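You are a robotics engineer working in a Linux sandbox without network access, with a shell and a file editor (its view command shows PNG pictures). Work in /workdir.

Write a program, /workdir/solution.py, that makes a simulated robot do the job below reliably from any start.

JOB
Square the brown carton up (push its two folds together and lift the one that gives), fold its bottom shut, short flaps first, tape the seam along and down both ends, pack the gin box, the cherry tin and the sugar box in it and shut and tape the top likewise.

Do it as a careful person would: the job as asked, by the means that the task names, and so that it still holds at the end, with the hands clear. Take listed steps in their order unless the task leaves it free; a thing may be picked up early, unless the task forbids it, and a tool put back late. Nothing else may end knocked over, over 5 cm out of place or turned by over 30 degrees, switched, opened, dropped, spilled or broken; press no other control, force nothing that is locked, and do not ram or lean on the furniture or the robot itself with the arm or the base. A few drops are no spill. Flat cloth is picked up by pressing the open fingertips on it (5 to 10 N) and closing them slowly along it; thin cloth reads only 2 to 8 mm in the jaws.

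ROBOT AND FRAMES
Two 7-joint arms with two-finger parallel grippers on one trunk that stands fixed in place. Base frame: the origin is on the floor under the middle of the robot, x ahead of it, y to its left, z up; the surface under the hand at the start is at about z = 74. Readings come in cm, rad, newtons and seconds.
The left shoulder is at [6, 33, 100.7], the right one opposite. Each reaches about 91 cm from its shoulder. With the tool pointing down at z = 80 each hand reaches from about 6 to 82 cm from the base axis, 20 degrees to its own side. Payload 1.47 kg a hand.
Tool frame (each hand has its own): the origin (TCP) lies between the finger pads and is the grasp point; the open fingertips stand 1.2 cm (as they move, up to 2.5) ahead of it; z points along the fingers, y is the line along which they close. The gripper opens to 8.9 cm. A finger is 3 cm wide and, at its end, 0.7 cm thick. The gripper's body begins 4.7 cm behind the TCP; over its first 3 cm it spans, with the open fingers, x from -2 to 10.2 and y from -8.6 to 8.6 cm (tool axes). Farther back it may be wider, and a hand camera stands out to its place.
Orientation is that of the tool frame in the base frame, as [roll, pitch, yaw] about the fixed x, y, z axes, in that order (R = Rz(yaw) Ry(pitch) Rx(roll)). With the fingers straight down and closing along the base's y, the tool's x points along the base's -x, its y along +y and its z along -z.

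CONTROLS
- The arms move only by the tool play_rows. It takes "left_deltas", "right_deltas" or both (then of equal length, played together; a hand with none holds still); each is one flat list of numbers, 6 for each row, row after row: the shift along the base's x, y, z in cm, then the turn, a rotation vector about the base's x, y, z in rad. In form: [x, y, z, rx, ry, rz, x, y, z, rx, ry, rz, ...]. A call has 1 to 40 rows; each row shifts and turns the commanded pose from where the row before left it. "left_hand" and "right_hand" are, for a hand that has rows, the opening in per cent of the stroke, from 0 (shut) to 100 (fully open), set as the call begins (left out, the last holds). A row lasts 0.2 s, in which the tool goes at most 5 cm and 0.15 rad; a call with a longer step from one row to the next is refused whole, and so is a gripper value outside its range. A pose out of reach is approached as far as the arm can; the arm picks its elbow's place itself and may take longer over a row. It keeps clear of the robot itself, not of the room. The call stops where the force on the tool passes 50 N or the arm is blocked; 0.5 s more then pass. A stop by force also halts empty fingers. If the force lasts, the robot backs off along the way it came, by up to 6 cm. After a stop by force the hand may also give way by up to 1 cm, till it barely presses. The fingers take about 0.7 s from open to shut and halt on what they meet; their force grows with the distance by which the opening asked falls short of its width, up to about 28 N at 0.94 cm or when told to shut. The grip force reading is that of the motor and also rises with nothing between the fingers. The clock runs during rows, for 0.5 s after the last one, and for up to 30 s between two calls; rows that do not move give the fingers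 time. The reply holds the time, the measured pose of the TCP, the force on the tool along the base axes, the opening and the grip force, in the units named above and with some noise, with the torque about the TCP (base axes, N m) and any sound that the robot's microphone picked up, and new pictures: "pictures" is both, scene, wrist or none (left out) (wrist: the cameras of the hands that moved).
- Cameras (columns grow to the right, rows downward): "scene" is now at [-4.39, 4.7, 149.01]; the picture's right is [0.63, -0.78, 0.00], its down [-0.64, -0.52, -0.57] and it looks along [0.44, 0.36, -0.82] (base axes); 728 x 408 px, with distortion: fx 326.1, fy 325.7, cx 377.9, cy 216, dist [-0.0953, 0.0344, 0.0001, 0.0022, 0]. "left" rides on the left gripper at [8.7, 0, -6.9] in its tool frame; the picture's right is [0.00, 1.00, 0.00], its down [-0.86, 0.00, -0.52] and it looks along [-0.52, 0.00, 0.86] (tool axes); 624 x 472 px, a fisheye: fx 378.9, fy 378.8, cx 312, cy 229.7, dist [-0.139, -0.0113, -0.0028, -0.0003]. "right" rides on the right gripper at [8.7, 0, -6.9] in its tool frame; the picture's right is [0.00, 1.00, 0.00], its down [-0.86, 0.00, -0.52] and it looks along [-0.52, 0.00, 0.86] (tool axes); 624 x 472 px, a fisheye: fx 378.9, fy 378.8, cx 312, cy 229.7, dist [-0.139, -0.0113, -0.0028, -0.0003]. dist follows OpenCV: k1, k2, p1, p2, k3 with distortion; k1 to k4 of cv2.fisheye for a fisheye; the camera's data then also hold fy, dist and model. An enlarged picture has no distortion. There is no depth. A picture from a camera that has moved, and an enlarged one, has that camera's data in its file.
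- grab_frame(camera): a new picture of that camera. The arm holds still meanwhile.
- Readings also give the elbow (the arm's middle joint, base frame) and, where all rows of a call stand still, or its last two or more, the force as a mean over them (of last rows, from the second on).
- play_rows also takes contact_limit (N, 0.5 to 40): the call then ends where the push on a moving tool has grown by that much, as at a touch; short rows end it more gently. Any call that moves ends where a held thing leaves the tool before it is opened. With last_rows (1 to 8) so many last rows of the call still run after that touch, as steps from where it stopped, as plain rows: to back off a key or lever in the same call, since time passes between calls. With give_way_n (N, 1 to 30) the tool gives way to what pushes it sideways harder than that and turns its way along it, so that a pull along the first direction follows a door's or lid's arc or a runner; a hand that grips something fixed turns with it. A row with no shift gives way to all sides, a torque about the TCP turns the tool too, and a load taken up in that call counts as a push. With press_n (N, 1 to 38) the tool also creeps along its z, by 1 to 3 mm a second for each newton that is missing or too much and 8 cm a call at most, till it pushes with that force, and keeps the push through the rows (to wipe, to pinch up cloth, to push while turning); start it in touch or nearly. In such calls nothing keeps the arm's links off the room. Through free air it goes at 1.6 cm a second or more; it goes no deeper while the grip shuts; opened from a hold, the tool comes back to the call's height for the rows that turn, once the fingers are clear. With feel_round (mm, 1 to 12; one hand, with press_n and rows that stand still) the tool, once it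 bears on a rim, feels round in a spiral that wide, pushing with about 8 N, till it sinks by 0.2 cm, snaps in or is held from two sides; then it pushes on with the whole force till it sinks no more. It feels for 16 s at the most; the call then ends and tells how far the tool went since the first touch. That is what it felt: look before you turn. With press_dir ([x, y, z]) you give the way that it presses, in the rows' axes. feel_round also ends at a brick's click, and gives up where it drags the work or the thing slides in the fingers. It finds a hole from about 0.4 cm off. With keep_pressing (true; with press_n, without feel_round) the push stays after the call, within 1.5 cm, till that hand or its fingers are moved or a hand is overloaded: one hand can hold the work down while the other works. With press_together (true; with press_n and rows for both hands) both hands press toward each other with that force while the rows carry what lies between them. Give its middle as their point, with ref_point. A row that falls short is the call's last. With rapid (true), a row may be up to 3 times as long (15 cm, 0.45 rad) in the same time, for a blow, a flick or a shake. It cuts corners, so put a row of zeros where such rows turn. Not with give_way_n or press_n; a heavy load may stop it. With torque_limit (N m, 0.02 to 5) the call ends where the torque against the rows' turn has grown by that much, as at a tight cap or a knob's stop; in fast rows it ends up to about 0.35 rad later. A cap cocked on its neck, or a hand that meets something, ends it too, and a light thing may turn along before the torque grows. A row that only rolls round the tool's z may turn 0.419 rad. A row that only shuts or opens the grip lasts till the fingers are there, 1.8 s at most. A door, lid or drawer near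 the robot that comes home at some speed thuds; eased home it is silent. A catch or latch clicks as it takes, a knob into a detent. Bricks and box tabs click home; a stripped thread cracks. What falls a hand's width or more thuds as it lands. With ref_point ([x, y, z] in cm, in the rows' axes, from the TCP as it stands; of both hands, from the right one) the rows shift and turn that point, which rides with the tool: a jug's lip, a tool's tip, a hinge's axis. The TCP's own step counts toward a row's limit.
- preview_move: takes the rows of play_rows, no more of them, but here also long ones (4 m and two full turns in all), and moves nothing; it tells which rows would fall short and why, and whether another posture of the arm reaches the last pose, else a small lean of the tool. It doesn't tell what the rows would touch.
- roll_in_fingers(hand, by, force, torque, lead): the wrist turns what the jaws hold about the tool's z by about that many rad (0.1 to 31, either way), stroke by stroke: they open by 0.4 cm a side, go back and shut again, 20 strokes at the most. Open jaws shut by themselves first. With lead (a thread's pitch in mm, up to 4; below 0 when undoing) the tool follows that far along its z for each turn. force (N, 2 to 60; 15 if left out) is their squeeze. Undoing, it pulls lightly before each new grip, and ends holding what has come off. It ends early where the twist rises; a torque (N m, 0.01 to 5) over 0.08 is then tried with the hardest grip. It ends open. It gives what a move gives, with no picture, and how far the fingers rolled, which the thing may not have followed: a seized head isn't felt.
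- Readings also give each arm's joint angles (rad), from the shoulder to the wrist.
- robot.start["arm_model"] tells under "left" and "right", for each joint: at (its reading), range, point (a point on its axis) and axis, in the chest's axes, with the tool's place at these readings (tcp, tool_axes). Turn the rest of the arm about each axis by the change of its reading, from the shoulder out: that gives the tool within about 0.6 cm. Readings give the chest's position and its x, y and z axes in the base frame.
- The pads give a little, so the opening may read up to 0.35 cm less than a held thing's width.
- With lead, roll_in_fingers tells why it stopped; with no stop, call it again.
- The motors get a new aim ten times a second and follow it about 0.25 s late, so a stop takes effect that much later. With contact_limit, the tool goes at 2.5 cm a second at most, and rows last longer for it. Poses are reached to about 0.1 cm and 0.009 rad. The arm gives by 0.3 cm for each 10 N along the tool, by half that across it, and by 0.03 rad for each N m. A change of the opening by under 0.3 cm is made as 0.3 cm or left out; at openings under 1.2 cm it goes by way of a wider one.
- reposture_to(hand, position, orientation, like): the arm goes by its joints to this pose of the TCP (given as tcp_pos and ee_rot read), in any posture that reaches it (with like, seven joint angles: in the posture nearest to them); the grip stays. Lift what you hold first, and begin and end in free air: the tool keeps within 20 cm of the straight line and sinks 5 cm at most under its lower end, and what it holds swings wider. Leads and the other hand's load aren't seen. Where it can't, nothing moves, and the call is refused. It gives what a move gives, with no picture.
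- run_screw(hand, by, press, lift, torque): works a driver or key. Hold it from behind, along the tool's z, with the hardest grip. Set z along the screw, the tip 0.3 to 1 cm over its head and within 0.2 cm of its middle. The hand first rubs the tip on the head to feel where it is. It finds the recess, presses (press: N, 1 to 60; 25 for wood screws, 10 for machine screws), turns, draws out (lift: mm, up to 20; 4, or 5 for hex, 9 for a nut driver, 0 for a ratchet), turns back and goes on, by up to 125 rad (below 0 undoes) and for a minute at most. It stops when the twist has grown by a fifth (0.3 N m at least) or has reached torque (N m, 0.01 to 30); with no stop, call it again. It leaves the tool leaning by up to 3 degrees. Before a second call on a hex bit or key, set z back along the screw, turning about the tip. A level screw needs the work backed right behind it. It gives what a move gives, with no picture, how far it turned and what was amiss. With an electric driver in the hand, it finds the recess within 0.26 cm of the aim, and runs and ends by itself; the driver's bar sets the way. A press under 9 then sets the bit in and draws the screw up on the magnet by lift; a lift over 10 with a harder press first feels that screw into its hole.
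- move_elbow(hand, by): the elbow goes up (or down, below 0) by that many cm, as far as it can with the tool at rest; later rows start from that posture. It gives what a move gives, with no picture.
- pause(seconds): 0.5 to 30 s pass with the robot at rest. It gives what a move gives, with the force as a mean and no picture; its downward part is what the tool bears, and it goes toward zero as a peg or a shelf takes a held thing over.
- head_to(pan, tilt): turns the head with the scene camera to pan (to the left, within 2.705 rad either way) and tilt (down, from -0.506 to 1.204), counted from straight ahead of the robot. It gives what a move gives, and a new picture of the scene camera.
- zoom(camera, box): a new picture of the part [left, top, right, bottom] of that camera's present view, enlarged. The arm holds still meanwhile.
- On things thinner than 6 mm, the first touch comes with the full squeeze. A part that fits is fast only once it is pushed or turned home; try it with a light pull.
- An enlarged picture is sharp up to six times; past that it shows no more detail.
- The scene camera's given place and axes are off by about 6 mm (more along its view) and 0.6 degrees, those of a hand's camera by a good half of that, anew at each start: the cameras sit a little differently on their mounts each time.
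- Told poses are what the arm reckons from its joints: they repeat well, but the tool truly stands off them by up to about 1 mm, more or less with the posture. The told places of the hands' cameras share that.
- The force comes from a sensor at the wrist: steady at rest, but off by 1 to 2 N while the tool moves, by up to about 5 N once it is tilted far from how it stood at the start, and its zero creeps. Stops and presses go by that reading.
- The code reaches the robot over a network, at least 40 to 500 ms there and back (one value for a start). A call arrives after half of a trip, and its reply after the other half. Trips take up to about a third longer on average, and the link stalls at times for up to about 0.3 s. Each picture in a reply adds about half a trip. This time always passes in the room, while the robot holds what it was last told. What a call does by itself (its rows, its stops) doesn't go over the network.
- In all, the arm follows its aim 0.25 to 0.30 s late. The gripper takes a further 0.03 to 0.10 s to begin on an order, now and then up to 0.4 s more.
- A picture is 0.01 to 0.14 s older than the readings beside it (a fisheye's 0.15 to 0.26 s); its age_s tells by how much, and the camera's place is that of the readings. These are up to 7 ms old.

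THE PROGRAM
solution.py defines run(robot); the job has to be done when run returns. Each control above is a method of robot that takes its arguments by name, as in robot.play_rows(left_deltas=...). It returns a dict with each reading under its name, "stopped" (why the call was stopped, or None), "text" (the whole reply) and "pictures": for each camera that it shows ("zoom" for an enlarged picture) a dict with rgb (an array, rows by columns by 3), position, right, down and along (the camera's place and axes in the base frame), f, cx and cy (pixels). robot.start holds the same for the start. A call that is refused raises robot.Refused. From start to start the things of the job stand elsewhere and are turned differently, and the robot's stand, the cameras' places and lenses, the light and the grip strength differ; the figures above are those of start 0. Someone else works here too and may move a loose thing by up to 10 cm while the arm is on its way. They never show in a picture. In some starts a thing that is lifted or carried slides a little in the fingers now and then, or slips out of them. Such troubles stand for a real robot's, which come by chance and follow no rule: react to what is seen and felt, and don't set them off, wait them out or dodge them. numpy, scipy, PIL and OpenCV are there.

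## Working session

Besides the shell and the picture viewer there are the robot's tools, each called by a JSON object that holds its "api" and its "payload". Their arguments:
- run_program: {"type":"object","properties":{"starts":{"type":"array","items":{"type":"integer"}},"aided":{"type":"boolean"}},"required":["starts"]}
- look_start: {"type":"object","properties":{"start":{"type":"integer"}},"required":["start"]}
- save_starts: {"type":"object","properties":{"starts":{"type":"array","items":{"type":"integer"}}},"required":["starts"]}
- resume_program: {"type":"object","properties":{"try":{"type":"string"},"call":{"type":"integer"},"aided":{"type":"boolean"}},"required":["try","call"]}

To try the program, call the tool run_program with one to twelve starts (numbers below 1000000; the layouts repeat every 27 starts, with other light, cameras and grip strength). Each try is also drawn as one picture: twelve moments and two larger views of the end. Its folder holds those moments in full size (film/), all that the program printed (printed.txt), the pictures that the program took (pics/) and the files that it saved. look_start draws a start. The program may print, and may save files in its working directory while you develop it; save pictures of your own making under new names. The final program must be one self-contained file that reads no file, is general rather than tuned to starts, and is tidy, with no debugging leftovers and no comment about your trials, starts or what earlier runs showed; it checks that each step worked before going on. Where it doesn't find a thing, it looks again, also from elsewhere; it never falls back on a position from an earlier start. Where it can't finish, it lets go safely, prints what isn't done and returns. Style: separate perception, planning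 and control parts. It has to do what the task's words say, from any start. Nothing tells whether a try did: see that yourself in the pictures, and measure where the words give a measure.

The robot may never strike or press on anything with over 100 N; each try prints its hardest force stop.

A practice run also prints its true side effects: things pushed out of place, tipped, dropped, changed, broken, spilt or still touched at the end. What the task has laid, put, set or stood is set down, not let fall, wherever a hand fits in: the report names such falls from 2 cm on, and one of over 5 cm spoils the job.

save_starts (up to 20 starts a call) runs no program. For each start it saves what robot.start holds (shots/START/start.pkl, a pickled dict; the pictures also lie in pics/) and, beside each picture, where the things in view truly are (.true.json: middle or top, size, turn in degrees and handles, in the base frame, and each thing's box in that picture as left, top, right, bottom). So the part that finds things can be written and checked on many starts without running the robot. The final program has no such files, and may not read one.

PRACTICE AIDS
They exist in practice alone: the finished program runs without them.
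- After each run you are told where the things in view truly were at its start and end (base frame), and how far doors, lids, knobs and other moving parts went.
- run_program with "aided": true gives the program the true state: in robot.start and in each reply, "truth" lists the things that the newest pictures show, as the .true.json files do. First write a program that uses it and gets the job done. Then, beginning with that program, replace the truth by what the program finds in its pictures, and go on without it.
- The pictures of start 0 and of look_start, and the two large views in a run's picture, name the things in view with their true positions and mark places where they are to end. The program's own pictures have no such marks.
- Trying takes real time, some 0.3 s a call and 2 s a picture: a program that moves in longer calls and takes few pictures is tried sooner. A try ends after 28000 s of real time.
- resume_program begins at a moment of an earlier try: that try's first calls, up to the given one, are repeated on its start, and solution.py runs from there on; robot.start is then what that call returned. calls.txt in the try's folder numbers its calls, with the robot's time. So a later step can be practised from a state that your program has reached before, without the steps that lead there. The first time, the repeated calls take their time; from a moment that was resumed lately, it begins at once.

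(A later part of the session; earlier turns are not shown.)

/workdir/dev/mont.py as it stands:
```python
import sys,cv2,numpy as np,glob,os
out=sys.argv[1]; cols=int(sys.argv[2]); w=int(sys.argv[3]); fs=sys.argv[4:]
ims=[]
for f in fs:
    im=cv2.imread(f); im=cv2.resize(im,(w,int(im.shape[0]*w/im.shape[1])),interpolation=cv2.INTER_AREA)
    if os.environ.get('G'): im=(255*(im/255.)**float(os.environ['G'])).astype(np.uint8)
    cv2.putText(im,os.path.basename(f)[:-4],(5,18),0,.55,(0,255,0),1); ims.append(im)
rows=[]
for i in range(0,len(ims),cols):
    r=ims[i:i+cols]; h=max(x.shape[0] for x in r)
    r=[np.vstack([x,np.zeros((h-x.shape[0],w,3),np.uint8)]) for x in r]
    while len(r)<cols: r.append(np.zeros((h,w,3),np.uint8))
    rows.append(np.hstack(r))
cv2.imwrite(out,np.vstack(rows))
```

```bash
cd /workdir; ls runs/079_start77/ runs/079_start77/pics | head -30; ls runs/079_start77/pics | wc -l; ls runs/079_start77/pics | tail -8; sed -n 385,420p src/p1_see.py
```

```text
runs/079_start77/:
calls.txt
ck0.pkl
ck1.pkl
ck2.pkl
ck3.pkl
ck4.pkl
ck5.pkl
ck6.pkl
film
film.png
log.txt
pics
printed.txt
solution.py

runs/079_start77/pics:
000_left.json
000_left.png
000_right.json
000_right.png
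000_scene.json
000_scene.png
004_scene.json
004_scene.png
005_scene.json
005_scene.png
006_zoom.json
006_zoom.png
010_left.json
146
333_zoom.json
333_zoom.png
336_right.json
336_right.png
339_right.json
339_right.png
340_scene.json
340_scene.png
    return spot.world(SHAPES[name].points.mean(0))


def search_handle(view, room):
    """The middle and the line of the reddest bar on the table."""
    xs, ys = np.arange(room.front - 12, room.front + 55, 0.5), np.arange(room.left - 100, room.left - 20, 0.5)
    red = np.nan_to_num(view.colours(plane(xs, ys, TABLE + 3)) / view.grey) @ (1, -2, 1)
    offsets, yaws, sums = plane(*[np.arange(-7, 7.1, 0.5)] * 2, 0), range(0, 180, 10), []
    for yaw in yaws:
        along, across = np.abs(offsets @ heading(yaw)), np.abs(offsets @ heading(yaw + 90))
        bar, sides = (along < 5.5) & (across < 1), (along < 5.5) & (across > 2.3) & (across < 3.5)
        sums.append(cv2.filter2D(red, -1, bar / bar.sum() - sides / sides.sum()))
    k, i, j = np.unravel_index(np.argmax(sums), np.shape(sums))
    return Spot(xs[i], ys[j], yaws[k])


def find_thing(view, name, room, further=0):
    """Searches for the tape gun, which may lie any way round; or for a good, on the left or so much further in."""
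    if name == GUN:
        bar = search_handle(view, room)
        ways_round = [Spot(bar.x, bar.y, wrap(bar.yaw + half_turn)) for half_turn in (0, 180)]
        on_table = [spot for spot in ways_round if spot.world(X * 10)[0] > room.front] or ways_round
        return max((fit(view, shape, spot, 3, 10) for shape in (SHAPES[GUN], UPTURNED) for spot in on_table),
                   key=lambda match: match.cover)
    near = search(view, SHAPES[name], (room.front, room.front + 50), (room.left - 42 - further, room.left))
    return fit(view, SHAPES[name], near, 6, 90)


def calibrate(sightings, depth_errors):
    """The cameras' mount errors, from (camera, view, thing, point) sightings of the same things,
    and from measures of the right camera's error along its view."""
    cameras, things = ('scene',) + HANDS, sorted({s[2] for s in sightings})
    spread = np.array([[0.6] * 3 + [0.011] * 3] + [[0.3, 0.3, 0.45] + [0.006] * 3] * 2)

    def misses(v):
        fixes, places = v[:18].reshape(3, 6) * spread, v[18:].reshape(-1, 2)
```

```bash
cd /workdir; python3 dev/mont.py pics/m.png 2 760 runs/079_start77/pics/333_zoom.png runs/079_start77/pics/336_right.png runs/079_start77/pics/339_right.png runs/079_start77/pics/340_scene.png
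```

```text
(no output)
```

View /workdir/pics/m.png

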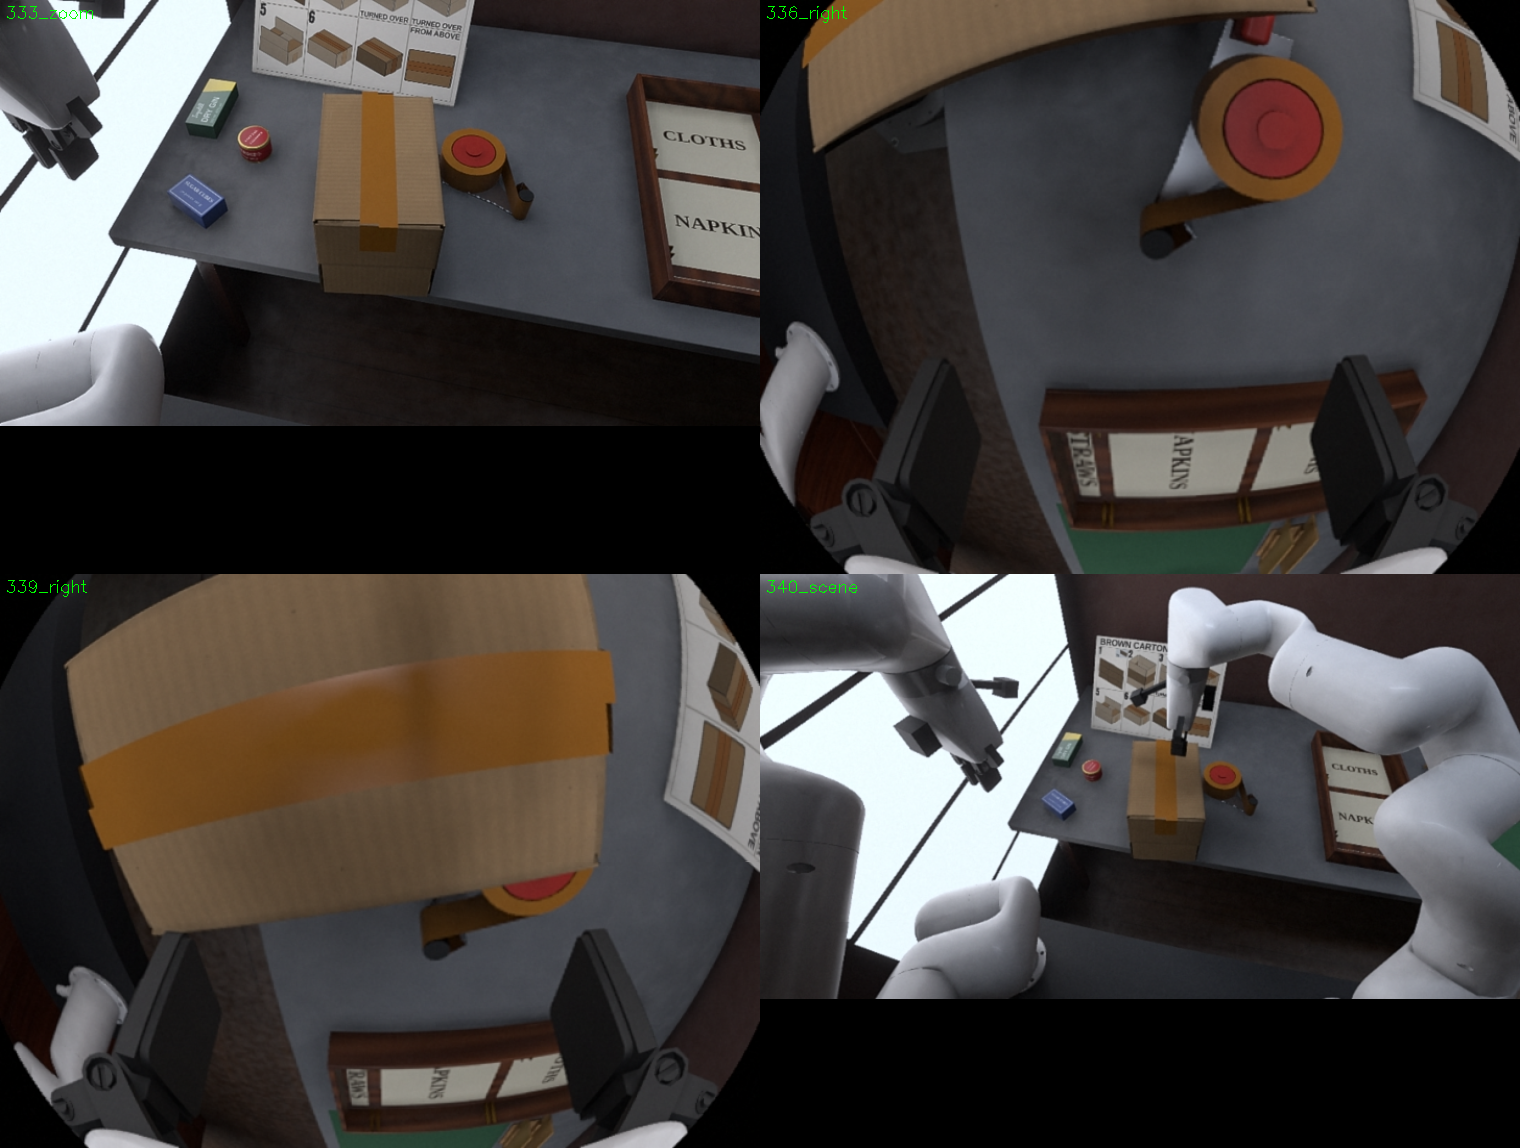

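```bash
cd /workdir; sed -n 1,137p src/p1_see.py | sed -n '60,137p'; sed -n 176,384p src/p1_see.py
```

```text
def shades(colours, grey):
    """Hue (degrees), saturation and brightness, all against the table's grey."""
    return np.moveaxis(cv2.cvtColor(np.nan_to_num(colours / grey).astype(np.float32), cv2.COLOR_RGB2HSV), -1, 0)


def block(size, centre):
    signs = np.array([[i, j, k] for i in (-1, 1) for j in (-1, 1) for k in (-1, 1)])
    return np.asarray(centre, float) + signs * np.asarray(size) / 2


def drum(radius, height, centre):
    return np.array([centre + heading(a) * radius + Z * s * height / 2 for a in range(0, 360, 18) for s in (-1, 1)])


@dataclass
class Spot:
    """Where a thing stands on the table; its own x axis points along yaw (degrees)."""
    x: float
    y: float
    yaw: float

    @property
    def foot(self):
        return np.array([self.x, self.y, TABLE])

    @property
    def along(self):
        return heading(self.yaw)

    @property
    def across(self):
        return heading(self.yaw + 90)

    def world(self, points):
        return self.foot + np.asarray(points, float) @ np.array([self.along, self.across, Z])

    def local(self, points):
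        return (points - self.foot) @ np.array([self.along, self.across, Z]).T

    def toward(self, other, share):
        return Spot(self.x + (other.x - self.x) * share, self.y + (other.y - self.y) * share,
                    self.yaw + (other.yaw - self.yaw) * share)

    def distance(self, other):
        return float(np.hypot(self.x - other.x, self.y - other.y))


@dataclass
class Shape:
    """A thing's convex parts in its own frame, and its colours: (hue from, hue to, saturation from, to)."""
    parts: list
    colours: list
    period: float = 180.0

    @property
    def points(self):
        return np.vstack(self.parts)

    def likeness(self, colours, grey):
        """From 1 where a pixel has the thing's colour to -1 where it has not; 0 where it is too dark to tell."""
        hue, saturation, value = shades(colours, grey)
        like = np.full(hue.shape, -1.0, np.float32)
        for low, high, pale, deep in self.colours:
            inside = ((high - low) / 2 - np.abs(wrap(hue - (low + high) / 2))) / 4
            like = np.maximum(like, np.minimum.reduce([inside, (saturation / pale - 1) * 2, (deep - saturation) * 20]))
        return np.minimum(like, 1) * np.clip((value - 0.22) / 0.15, 0, 1)


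class Gun(Shape):
    """The tape gun in one of its stances: with its axes, and its handle's middle that high over the table."""

    def __init__(self, axes, height, parts):
        super().__init__([part @ axes.T + Z * height for part in parts], [TAPE, RED], 360)
        self.axes, self.height = axes, height




class Carton(Shape):
    """The squared carton in a stance, with the flaps of the end being worked on and those of its other end."""

    def __init__(self, stance, flaps, other_flaps):
        parts = [block((2 * (LONG + SKIN), 2 * (SHORT + SKIN), 2 * LONG_HINGE), np.zeros(3))]
        walls = [(X * side * LONG, Y * SHORT, SHORT_HINGE) for side in (1, -1)]
        walls += [(Y * side * SHORT, X * LONG, LONG_HINGE) for side in (1, -1)]
        for end, angles in ((Z, flaps), (-Z, other_flaps)):
            for (wall, edge, hinge), angle in zip(walls, angles):
                out = unit(wall)
                reach, face = end * cos(angle) - out * sin(angle), end * sin(angle) + out * cos(angle)
                parts.append(wall + end * hinge + reach * FLAP / 2
                             + block((2, FLAP, 2 * SKIN), np.zeros(3)) @ np.array([edge, reach, face]))
        parts = [part @ stance.T for part in parts]
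        self.height = -min(part[:, 2].min() for part in parts)
        super().__init__([part + Z * self.height for part in parts], [CARD])
        self.stance, self.flaps, self.other_flaps = stance, flaps, other_flaps
        self.half = np.abs(stance) @ (LONG, SHORT, LONG_HINGE)
        self.top = self.height + LONG_HINGE + SKIN    # of the shut flaps

    def middle(self, spot):
        return spot.foot + Z * self.height

    def with_flaps(self, flaps):
        return Carton(self.stance, flaps, self.other_flaps)


class Outline:
    """Compares a shape's outline with what one picture shows round a spot."""

    def __init__(self, view, shape, near, reach, hidden):
        points = shape.points
        self.shape, self.view, self.eye = shape, view, view.place
        self.middle = near.world((points.min(0) + points.max(0)) / 2)
        self.axes = frame(self.middle - self.eye, Y if abs(unit(self.middle - self.eye)[1]) < 0.8 else X)
        self.depth = np.linalg.norm(self.middle - self.eye)
        half = 0.62 * np.linalg.norm(np.ptp(points, axis=0)) + reach
        self.size = 280
        self.scale = self.size / 2 / half
        steps = (np.arange(self.size) - self.size / 2) / self.scale
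        self.grid = self.middle + steps[None, :, None] * self.axes[:, 0] + steps[:, None, None] * self.axes[:, 1]
        colours = view.colours(self.grid)
        self.like = shape.likeness(colours, view.grey)
        discs = np.zeros(self.like.shape, np.uint8)
        for centre, radius in zip(hidden.centres, hidden.radii) if hidden else ():
            depth = (centre - self.eye) @ self.axes[:, 2]
            if radius < depth < self.depth:
                cv2.circle(discs, tuple(self.pixels(centre).astype(int).tolist()),
                           int(radius * self.scale * self.depth / depth), 1, -1)
        self.hidden = ((discs > 0) & (self.like < 0)) | np.isnan(colours[..., 0])
        floor = view.at_level(self.grid, TABLE)[..., 0] < view.front - 1
        self.like[self.hidden | (floor & (self.like > 0))] = 0

    def pixels(self, points):
        p = (points - self.eye) @ self.axes
        return p[..., :2] / np.maximum(p[..., 2:], 1.0) * self.depth * self.scale + self.size / 2

    def mask(self, spot):
        mask = np.zeros(self.like.shape, np.uint8)
        for part in self.shape.parts:
            hull = cv2.convexHull((self.pixels(spot.world(part)) * 16).round().astype(np.int32))
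            cv2.fillConvexPoly(mask, hull, 255, cv2.LINE_AA, 4)
        return mask

    def score(self, spot):
        return float(self.mask(spot).ravel() @ self.like.ravel()) / 255 / self.scale ** 2

    def quality(self, spot):
        """The share of the outline's inside that has the thing's colour, less that of a rim round it."""
        mask = self.mask(spot) > 127
        rim = ndimage.binary_dilation(mask, iterations=max(2, int(self.scale))) & ~ndimage.binary_dilation(mask)
        seen = np.abs(self.like) > 0.3
        if (mask & seen).sum() < 0.3 * mask.sum() or not (rim & seen).any():
            return 0.0
        return float((self.like[mask & seen] > 0).mean() - 0.5 * (self.like[rim & seen] > 0).mean())

    def best_shift(self, spot, reach):
        """The spot moved, by up to reach, to where its outline holds most of the thing's colour."""
        mask = (self.mask(spot) / 255).astype(np.float32)
        sums = cv2.filter2D(self.like, -1, mask, anchor=(self.size // 2,) * 2, borderType=cv2.BORDER_CONSTANT)
        moves = (self.view.at_level(self.grid, self.middle[2]) - self.middle)[..., :2]
        sums[np.linalg.norm(moves, axis=-1) > reach] = -np.inf
        dx, dy = moves[np.unravel_index(np.argmax(sums), sums.shape)]
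        return Spot(spot.x + dx, spot.y + dy, spot.yaw)


@dataclass
class Match:
    shape: Shape
    spot: Spot
    quality: float    # 1 where the outline fits perfectly
    cover: float      # how much of the picture it explains
    hidden: float     # the share of the outline that is behind the arms or outside the picture
    kept: float       # the cover at the spot where the search began, as a share of that at this one

    def weight(self):
        return self.cover * (1 + self.quality)


def fit(view, shape, near, reach, swing, hidden=None):
    """The spot within reach (cm) and swing (degrees) of near at which the shape explains the view best."""
    wide, swing = Outline(view, shape, near, reach, hidden), min(swing, shape.period / 2)
    spot = max((wide.best_shift(Spot(near.x, near.y, near.yaw + a), reach)
                for a in np.linspace(-swing, swing, 2 * int(swing / 9) + 1)), key=wide.score)
    for scale in (1.0, 0.3):
        outline, start = Outline(view, shape, spot, 2.0, hidden), np.array([spot.x, spot.y, spot.yaw])
        simplex = start + np.vstack([np.zeros(3), np.diag([1, 1, 5])]) * scale
        spot = Spot(*optimize.minimize(lambda v: -outline.score(Spot(*v)), start, method='Nelder-Mead',
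                                       options=dict(initial_simplex=simplex, xatol=0.02, fatol=0.01)).x)
    return Match(shape, spot, outline.quality(spot), cover=outline.score(spot) / outline.depth ** 2,
                 hidden=np.average(outline.hidden, weights=outline.mask(spot) + 1e-6),
                 kept=wide.score(near) / max(wide.score(spot), 1))


def share_seen(view, name, spot, height):
    """The share of a good's top that shows its colours, if it stands at the spot, that high over the table."""
    length, width, tall = GOODS[name]
    top = plane(np.linspace(-0.35, 0.35, 12) * length, np.linspace(-0.35, 0.35, 12) * width, height + tall)
    colours = Shape([], SHAPES[name].colours[:1])
    return float((colours.likeness(view.colours(spot.world(top)), view.grey) > 0).mean())


def taped_share(view, shape, spot):
    """The shares of the seam, and of the near wall just under it, that are deeper in colour than the card beside."""
    def share(track):
        points = spot.world([[(along, across, z) for across in (-6, -5, 5, 6, -1, 0, 1)] for along, z in track])
        saturation = shades(view.colours(points), view.grey)[1]
        log('tape contrast', np.median(saturation[:, 4:], 1) - np.median(saturation[:, :4], 1))
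        return float((np.median(saturation[:, 4:], 1) - np.median(saturation[:, :4], 1) > 0.08).mean())
    return (share([(along, shape.top) for along in range(-11, 12, 2)]),
            share([(-LONG - SKIN, shape.top - depth) for depth in (1.5, 2.2, 2.9, 3.6)]))


def hub_offset(view, handle, axes):
    """How far off (cm) the red hub in the tape roll is seen, if the gun has this handle place and these axes."""
    rims = np.array([[HUB + heading(angle) * (HUB_RADIUS + off) for angle in range(0, 360, 10)]
                     for off in (-0.7, -0.3, -0.1, 0.1, 0.3, 0.7)])

    def contrast(offset):
        red, green, blue = np.moveaxis(view.colours(handle + (rims + offset) @ axes.T), -1, 0)
        yellow = (green - blue) / (red + 5)
        return np.nansum(yellow[3:] - yellow[:3])
    rough = max((np.array([x, 0, z]) for x in np.arange(-3, 3.1, 0.5) for z in np.arange(-5, 2.1, 0.5)), key=contrast)
    return optimize.minimize(lambda offset: -contrast(offset), rough, method='Nelder-Mead',
                             options=dict(initial_simplex=rough + 0.4 * np.eye(4, 3), xatol=0.02)).x


def depth_error(view, gun):
    """How much nearer to the lying tape gun the camera is than it is told to be, by the size of the hub."""
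    axes = turn(Z, gun.yaw)
    return -(axes @ hub_offset(view, gun.world(Z * RIGHT_SIDE_UP.height), axes)) @ view.axes[:, 2]


@dataclass
class Room:
    front: float     # x of the table's front edge
    left: float      # y of the table's left edge; the window stands just beyond it
    leaflet: Spot    # the middle of the foot of the leaflet, which stands at the back

    @property
    def back(self):
        return self.leaflet.x - LEAFLET * abs(sin(self.leaflet.yaw))


LEAFLET = 22.0    # half its width


def largest(mask):
    labels = ndimage.label(mask)[0]
    return labels == 1 + np.argmax(np.bincount(labels.ravel(), minlength=2)[1:])


def find_room(view):
    """The table's front and left edges and the foot of the leaflet, from the head camera."""
    xs, ys = np.arange(12, 112, 0.25), np.arange(-40, 75, 0.25)
    _, saturation, value = shades(view.colours(plane(xs, ys, TABLE)), view.grey)
    table = largest(ndimage.binary_opening((saturation < 0.14) & (value > 0.72) & (value < 1.45), iterations=2))
    if table.sum() < 15000:
        raise Trouble('the table is not to be seen')
    front = float(np.percentile(xs[table.argmax(0)][table.any(0)], 25))
    rows = table[(xs > front + 2) & (xs < front + 45)]
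    left = float(np.percentile(ys[::-1][rows[:, ::-1].argmax(1)][rows.any(1)], 75))
    paper = (saturation < 0.25) & (value > 1.4) & (xs[:, None] > front + 25) & (ys < left - 6) & (ys > left - 80)
    paper = largest(ndimage.binary_opening(paper))
    if paper.sum() < 600:
        raise Trouble('the back of the table is not to be seen')
    edge = np.column_stack([xs[paper.argmax(0)], ys])[paper.any(0)]

    def foot(yaw):
        depth = edge @ heading(yaw)[:2]
        return edge[depth < np.percentile(depth, 5) + 0.6]
    yaw = max(range(-30, 31), key=lambda yaw: len(foot(yaw)))
    return Room(front, left, Spot(*(foot(yaw).min(0) + foot(yaw).max(0)) / 2, yaw))


def search(view, shape, xs, ys):
    """Where, within the given stretch of the table, the shape's main part shows best by its main colour."""
    part = shape.parts[0]
    size, middle = np.ptp(part, axis=0), part.mean(0)
    xs, ys = np.arange(*xs, 0.4), np.arange(*ys, 0.4)
    like = Shape([part], shape.colours[:1]).likeness(view.colours(plane(xs, ys, TABLE + middle[2])), view.grey)
    like = ndimage.gaussian_filter(like, size[:2].min() / 0.4 / 3, mode='constant', cval=-1)
    i, j = np.unravel_index(np.argmax(like), like.shape)
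    return Spot(xs[i] - middle[0], ys[j] - middle[1], 0.0)


def middle_of(name, spot):
```

```bash
cd /workdir; sed -n 1,58p src/p1_see.py; sed -n 432,462p src/p1_see.py; cat dev/ed.py; cat dev/exp_hang.py; cat runs/079_start77/pics/336_right.json | head -c 600
```

```text
# ================================================================ perception

class View:
    """A picture with its camera. fix (shift, turn; in the mount's axes) corrects the camera's told place;
    edges are the x of the table's front edge and the y of its left one."""

    def __init__(self, picture, fix, edges, mount=None):
        self.rgb = cv2.GaussianBlur(picture['rgb'].astype(np.float32), (0, 0), 0.7)
        axes = np.array([picture[k] for k in ('right', 'down', 'along')], float).T
        self.mount = axes if mount is None else mount
        self.place = np.array(picture['position'], float) + self.mount @ fix[:3]
        self.axes = Rotation.from_rotvec(self.mount @ fix[3:]).as_matrix() @ axes
        self.focal = np.array([picture['f'], picture.get('fy', picture['f'])])
        self.middle = np.array([picture['cx'], picture['cy']]) - 0.5
        self.dist, self.fisheye = picture.get('dist'), picture.get('model') == 'fisheye'
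        self.front, left = edges
        table = plane(self.front + np.arange(2, 47, 0.5), left - np.arange(2, 81, 0.5), TABLE)
        self.grey = table_grey(self.colours(table))

    def project(self, points):
        x, y, z = np.moveaxis((np.asarray(points, float) - self.place) @ self.axes, -1, 0)
        k = self.dist
        if self.fisheye:
            r = np.hypot(x, y) + 1e-9
            t = np.arctan2(r, z)
            scale = np.where(t < 1.0, t * np.polyval([k[3], k[2], k[1], k[0], 1], t * t), 9) / r
            u, v = x * scale, y * scale
        else:
            u, v = x / np.maximum(z, 1e-3), y / np.maximum(z, 1e-3)
            if k is not None:
                r2 = u * u + v * v
                g = np.polyval([k[4], k[1], k[0], 1], r2)
                u, v = (u * g + 2 * k[2] * u * v + k[3] * (r2 + 2 * u * u),
                        v * g + k[2] * (r2 + 2 * v * v) + 2 * k[3] * u * v)
        return np.stack([u, v], -1) * self.focal + self.middle

    def at_level(self, points, z):
        """Where the lines of sight through the points reach the height z."""
        sight = points - self.place
        return self.place + sight * ((z - self.place[2]) / sight[..., 2:])

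    def colours(self, points):
        """The colours at a grid of points; NaN outside the picture."""
        pixels = np.clip(self.project(points), -9, 9999).astype(np.float32)
        return cv2.remap(self.rgb, pixels[..., 0], pixels[..., 1], cv2.INTER_LINEAR, borderValue=(np.nan,) * 3)


def plane(xs, ys, z):
    return np.stack([*np.meshgrid(xs, ys, indexing='ij'), np.full((len(xs), len(ys)), z)], -1)


def table_grey(colours):
    """The table's colour: the commonest of the nearly colourless ones."""
    c = colours.reshape(-1, 3)
    c = c[np.isfinite(c[:, 0])]
    c = c[(c.min(1) > 0.72 * c.max(1)) & (c.max(1) > 40) & (c.max(1) < 215)]
    if len(c) < 50:
        return np.full(3, 110.0)
    return dict(zip(cameras, found.x[:18].reshape(3, 6) * spread))


class Eyes:
    """Takes pictures, with the cameras' mount errors taken out."""

    def __init__(self, robot):
        self.robot = robot
        self.fix = {camera: np.zeros(6) for camera in ('scene',) + HANDS}
        self.wide, self.edges = None, (38.0, 46.0)    # till the table has been found
        self.head_poses = cycle([(0.2, 0.9), (0.4, 0.8), (0.0, 1.0)])

    def turn_head(self):
        """Points the head at the table, each time a little differently."""
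        pan, tilt = next(self.head_poses)
        self.wide = self.robot.head_to(pan=pan, tilt=tilt)['pictures']['scene']

    def head(self, points=None):
        """What the head camera sees now; enlarged round the points, if any are given."""
        if points is None:
            self.wide = self.robot.grab_frame(camera='scene')['pictures']['scene']
        wide = View(self.wide, self.fix['scene'], self.edges)
        if points is None:
            return wide
        pixels = np.clip(wide.project(points), 0, wide.rgb.shape[1::-1])
        box = [int(v) for v in (*pixels.min(0), *pixels.max(0))]
        zoom = self.robot.zoom(camera='scene', box=box)['pictures']['zoom']
        return View(zoom, self.fix['scene'], self.edges, wide.mount)

    def wrist(self, hand):
        return View(self.robot.grab_frame(camera=hand)['pictures'][hand], self.fix[hand], self.edges)
def sub(p,a,b,cnt=1):
    s=open(p).read(); assert a in s,(p,a); open(p,'w').write(s.replace(a,b,cnt))
def cut(p,a,b,new):
    s=open(p).read(); i=s.index(a); j=s.index(b,i) if b else len(s); open(p,'w').write(s[:i]+new+s[j:])
P0,P1,P2,P3,P4,P5,D=['/workdir/src/'+n for n in ('p0_base.py','p1_see.py','p2_arm.py','p3_plan.py','p4_control.py','p5_job.py','dbg.py')]
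def EXP(job):
    job.park(); hands=job.hands; home=job.gun_home; job.shape=Carton(LENGTHWISE,FOLDED,OPEN); job.spot=job.taping_place()
    print('== flip'); job.hoist_gun(UPTURNED); job.lay_gun_out(); job.park(); snap(job)
    print('== rescue'); job.achieve(job.return_gun); snap(job)
    print('== same side'); job.hoist_gun(RIGHT_SIDE_UP); job.lay_gun_out()
{"position": [54.92, 1.94, 109.89], "right": [1.0, -0.0014, -0.001], "down": [-0.0007, -0.8554, 0.5179], "along": [-0.0016, -0.5179, -0.8554], "f": 378.9, "cx": 312.0, "cy": 229.7, "fy": 378.8, "dist": [-0.139, -0.0113, -0.0028, -0.0003], "model": "fisheye", "age_s": 0.198}
```

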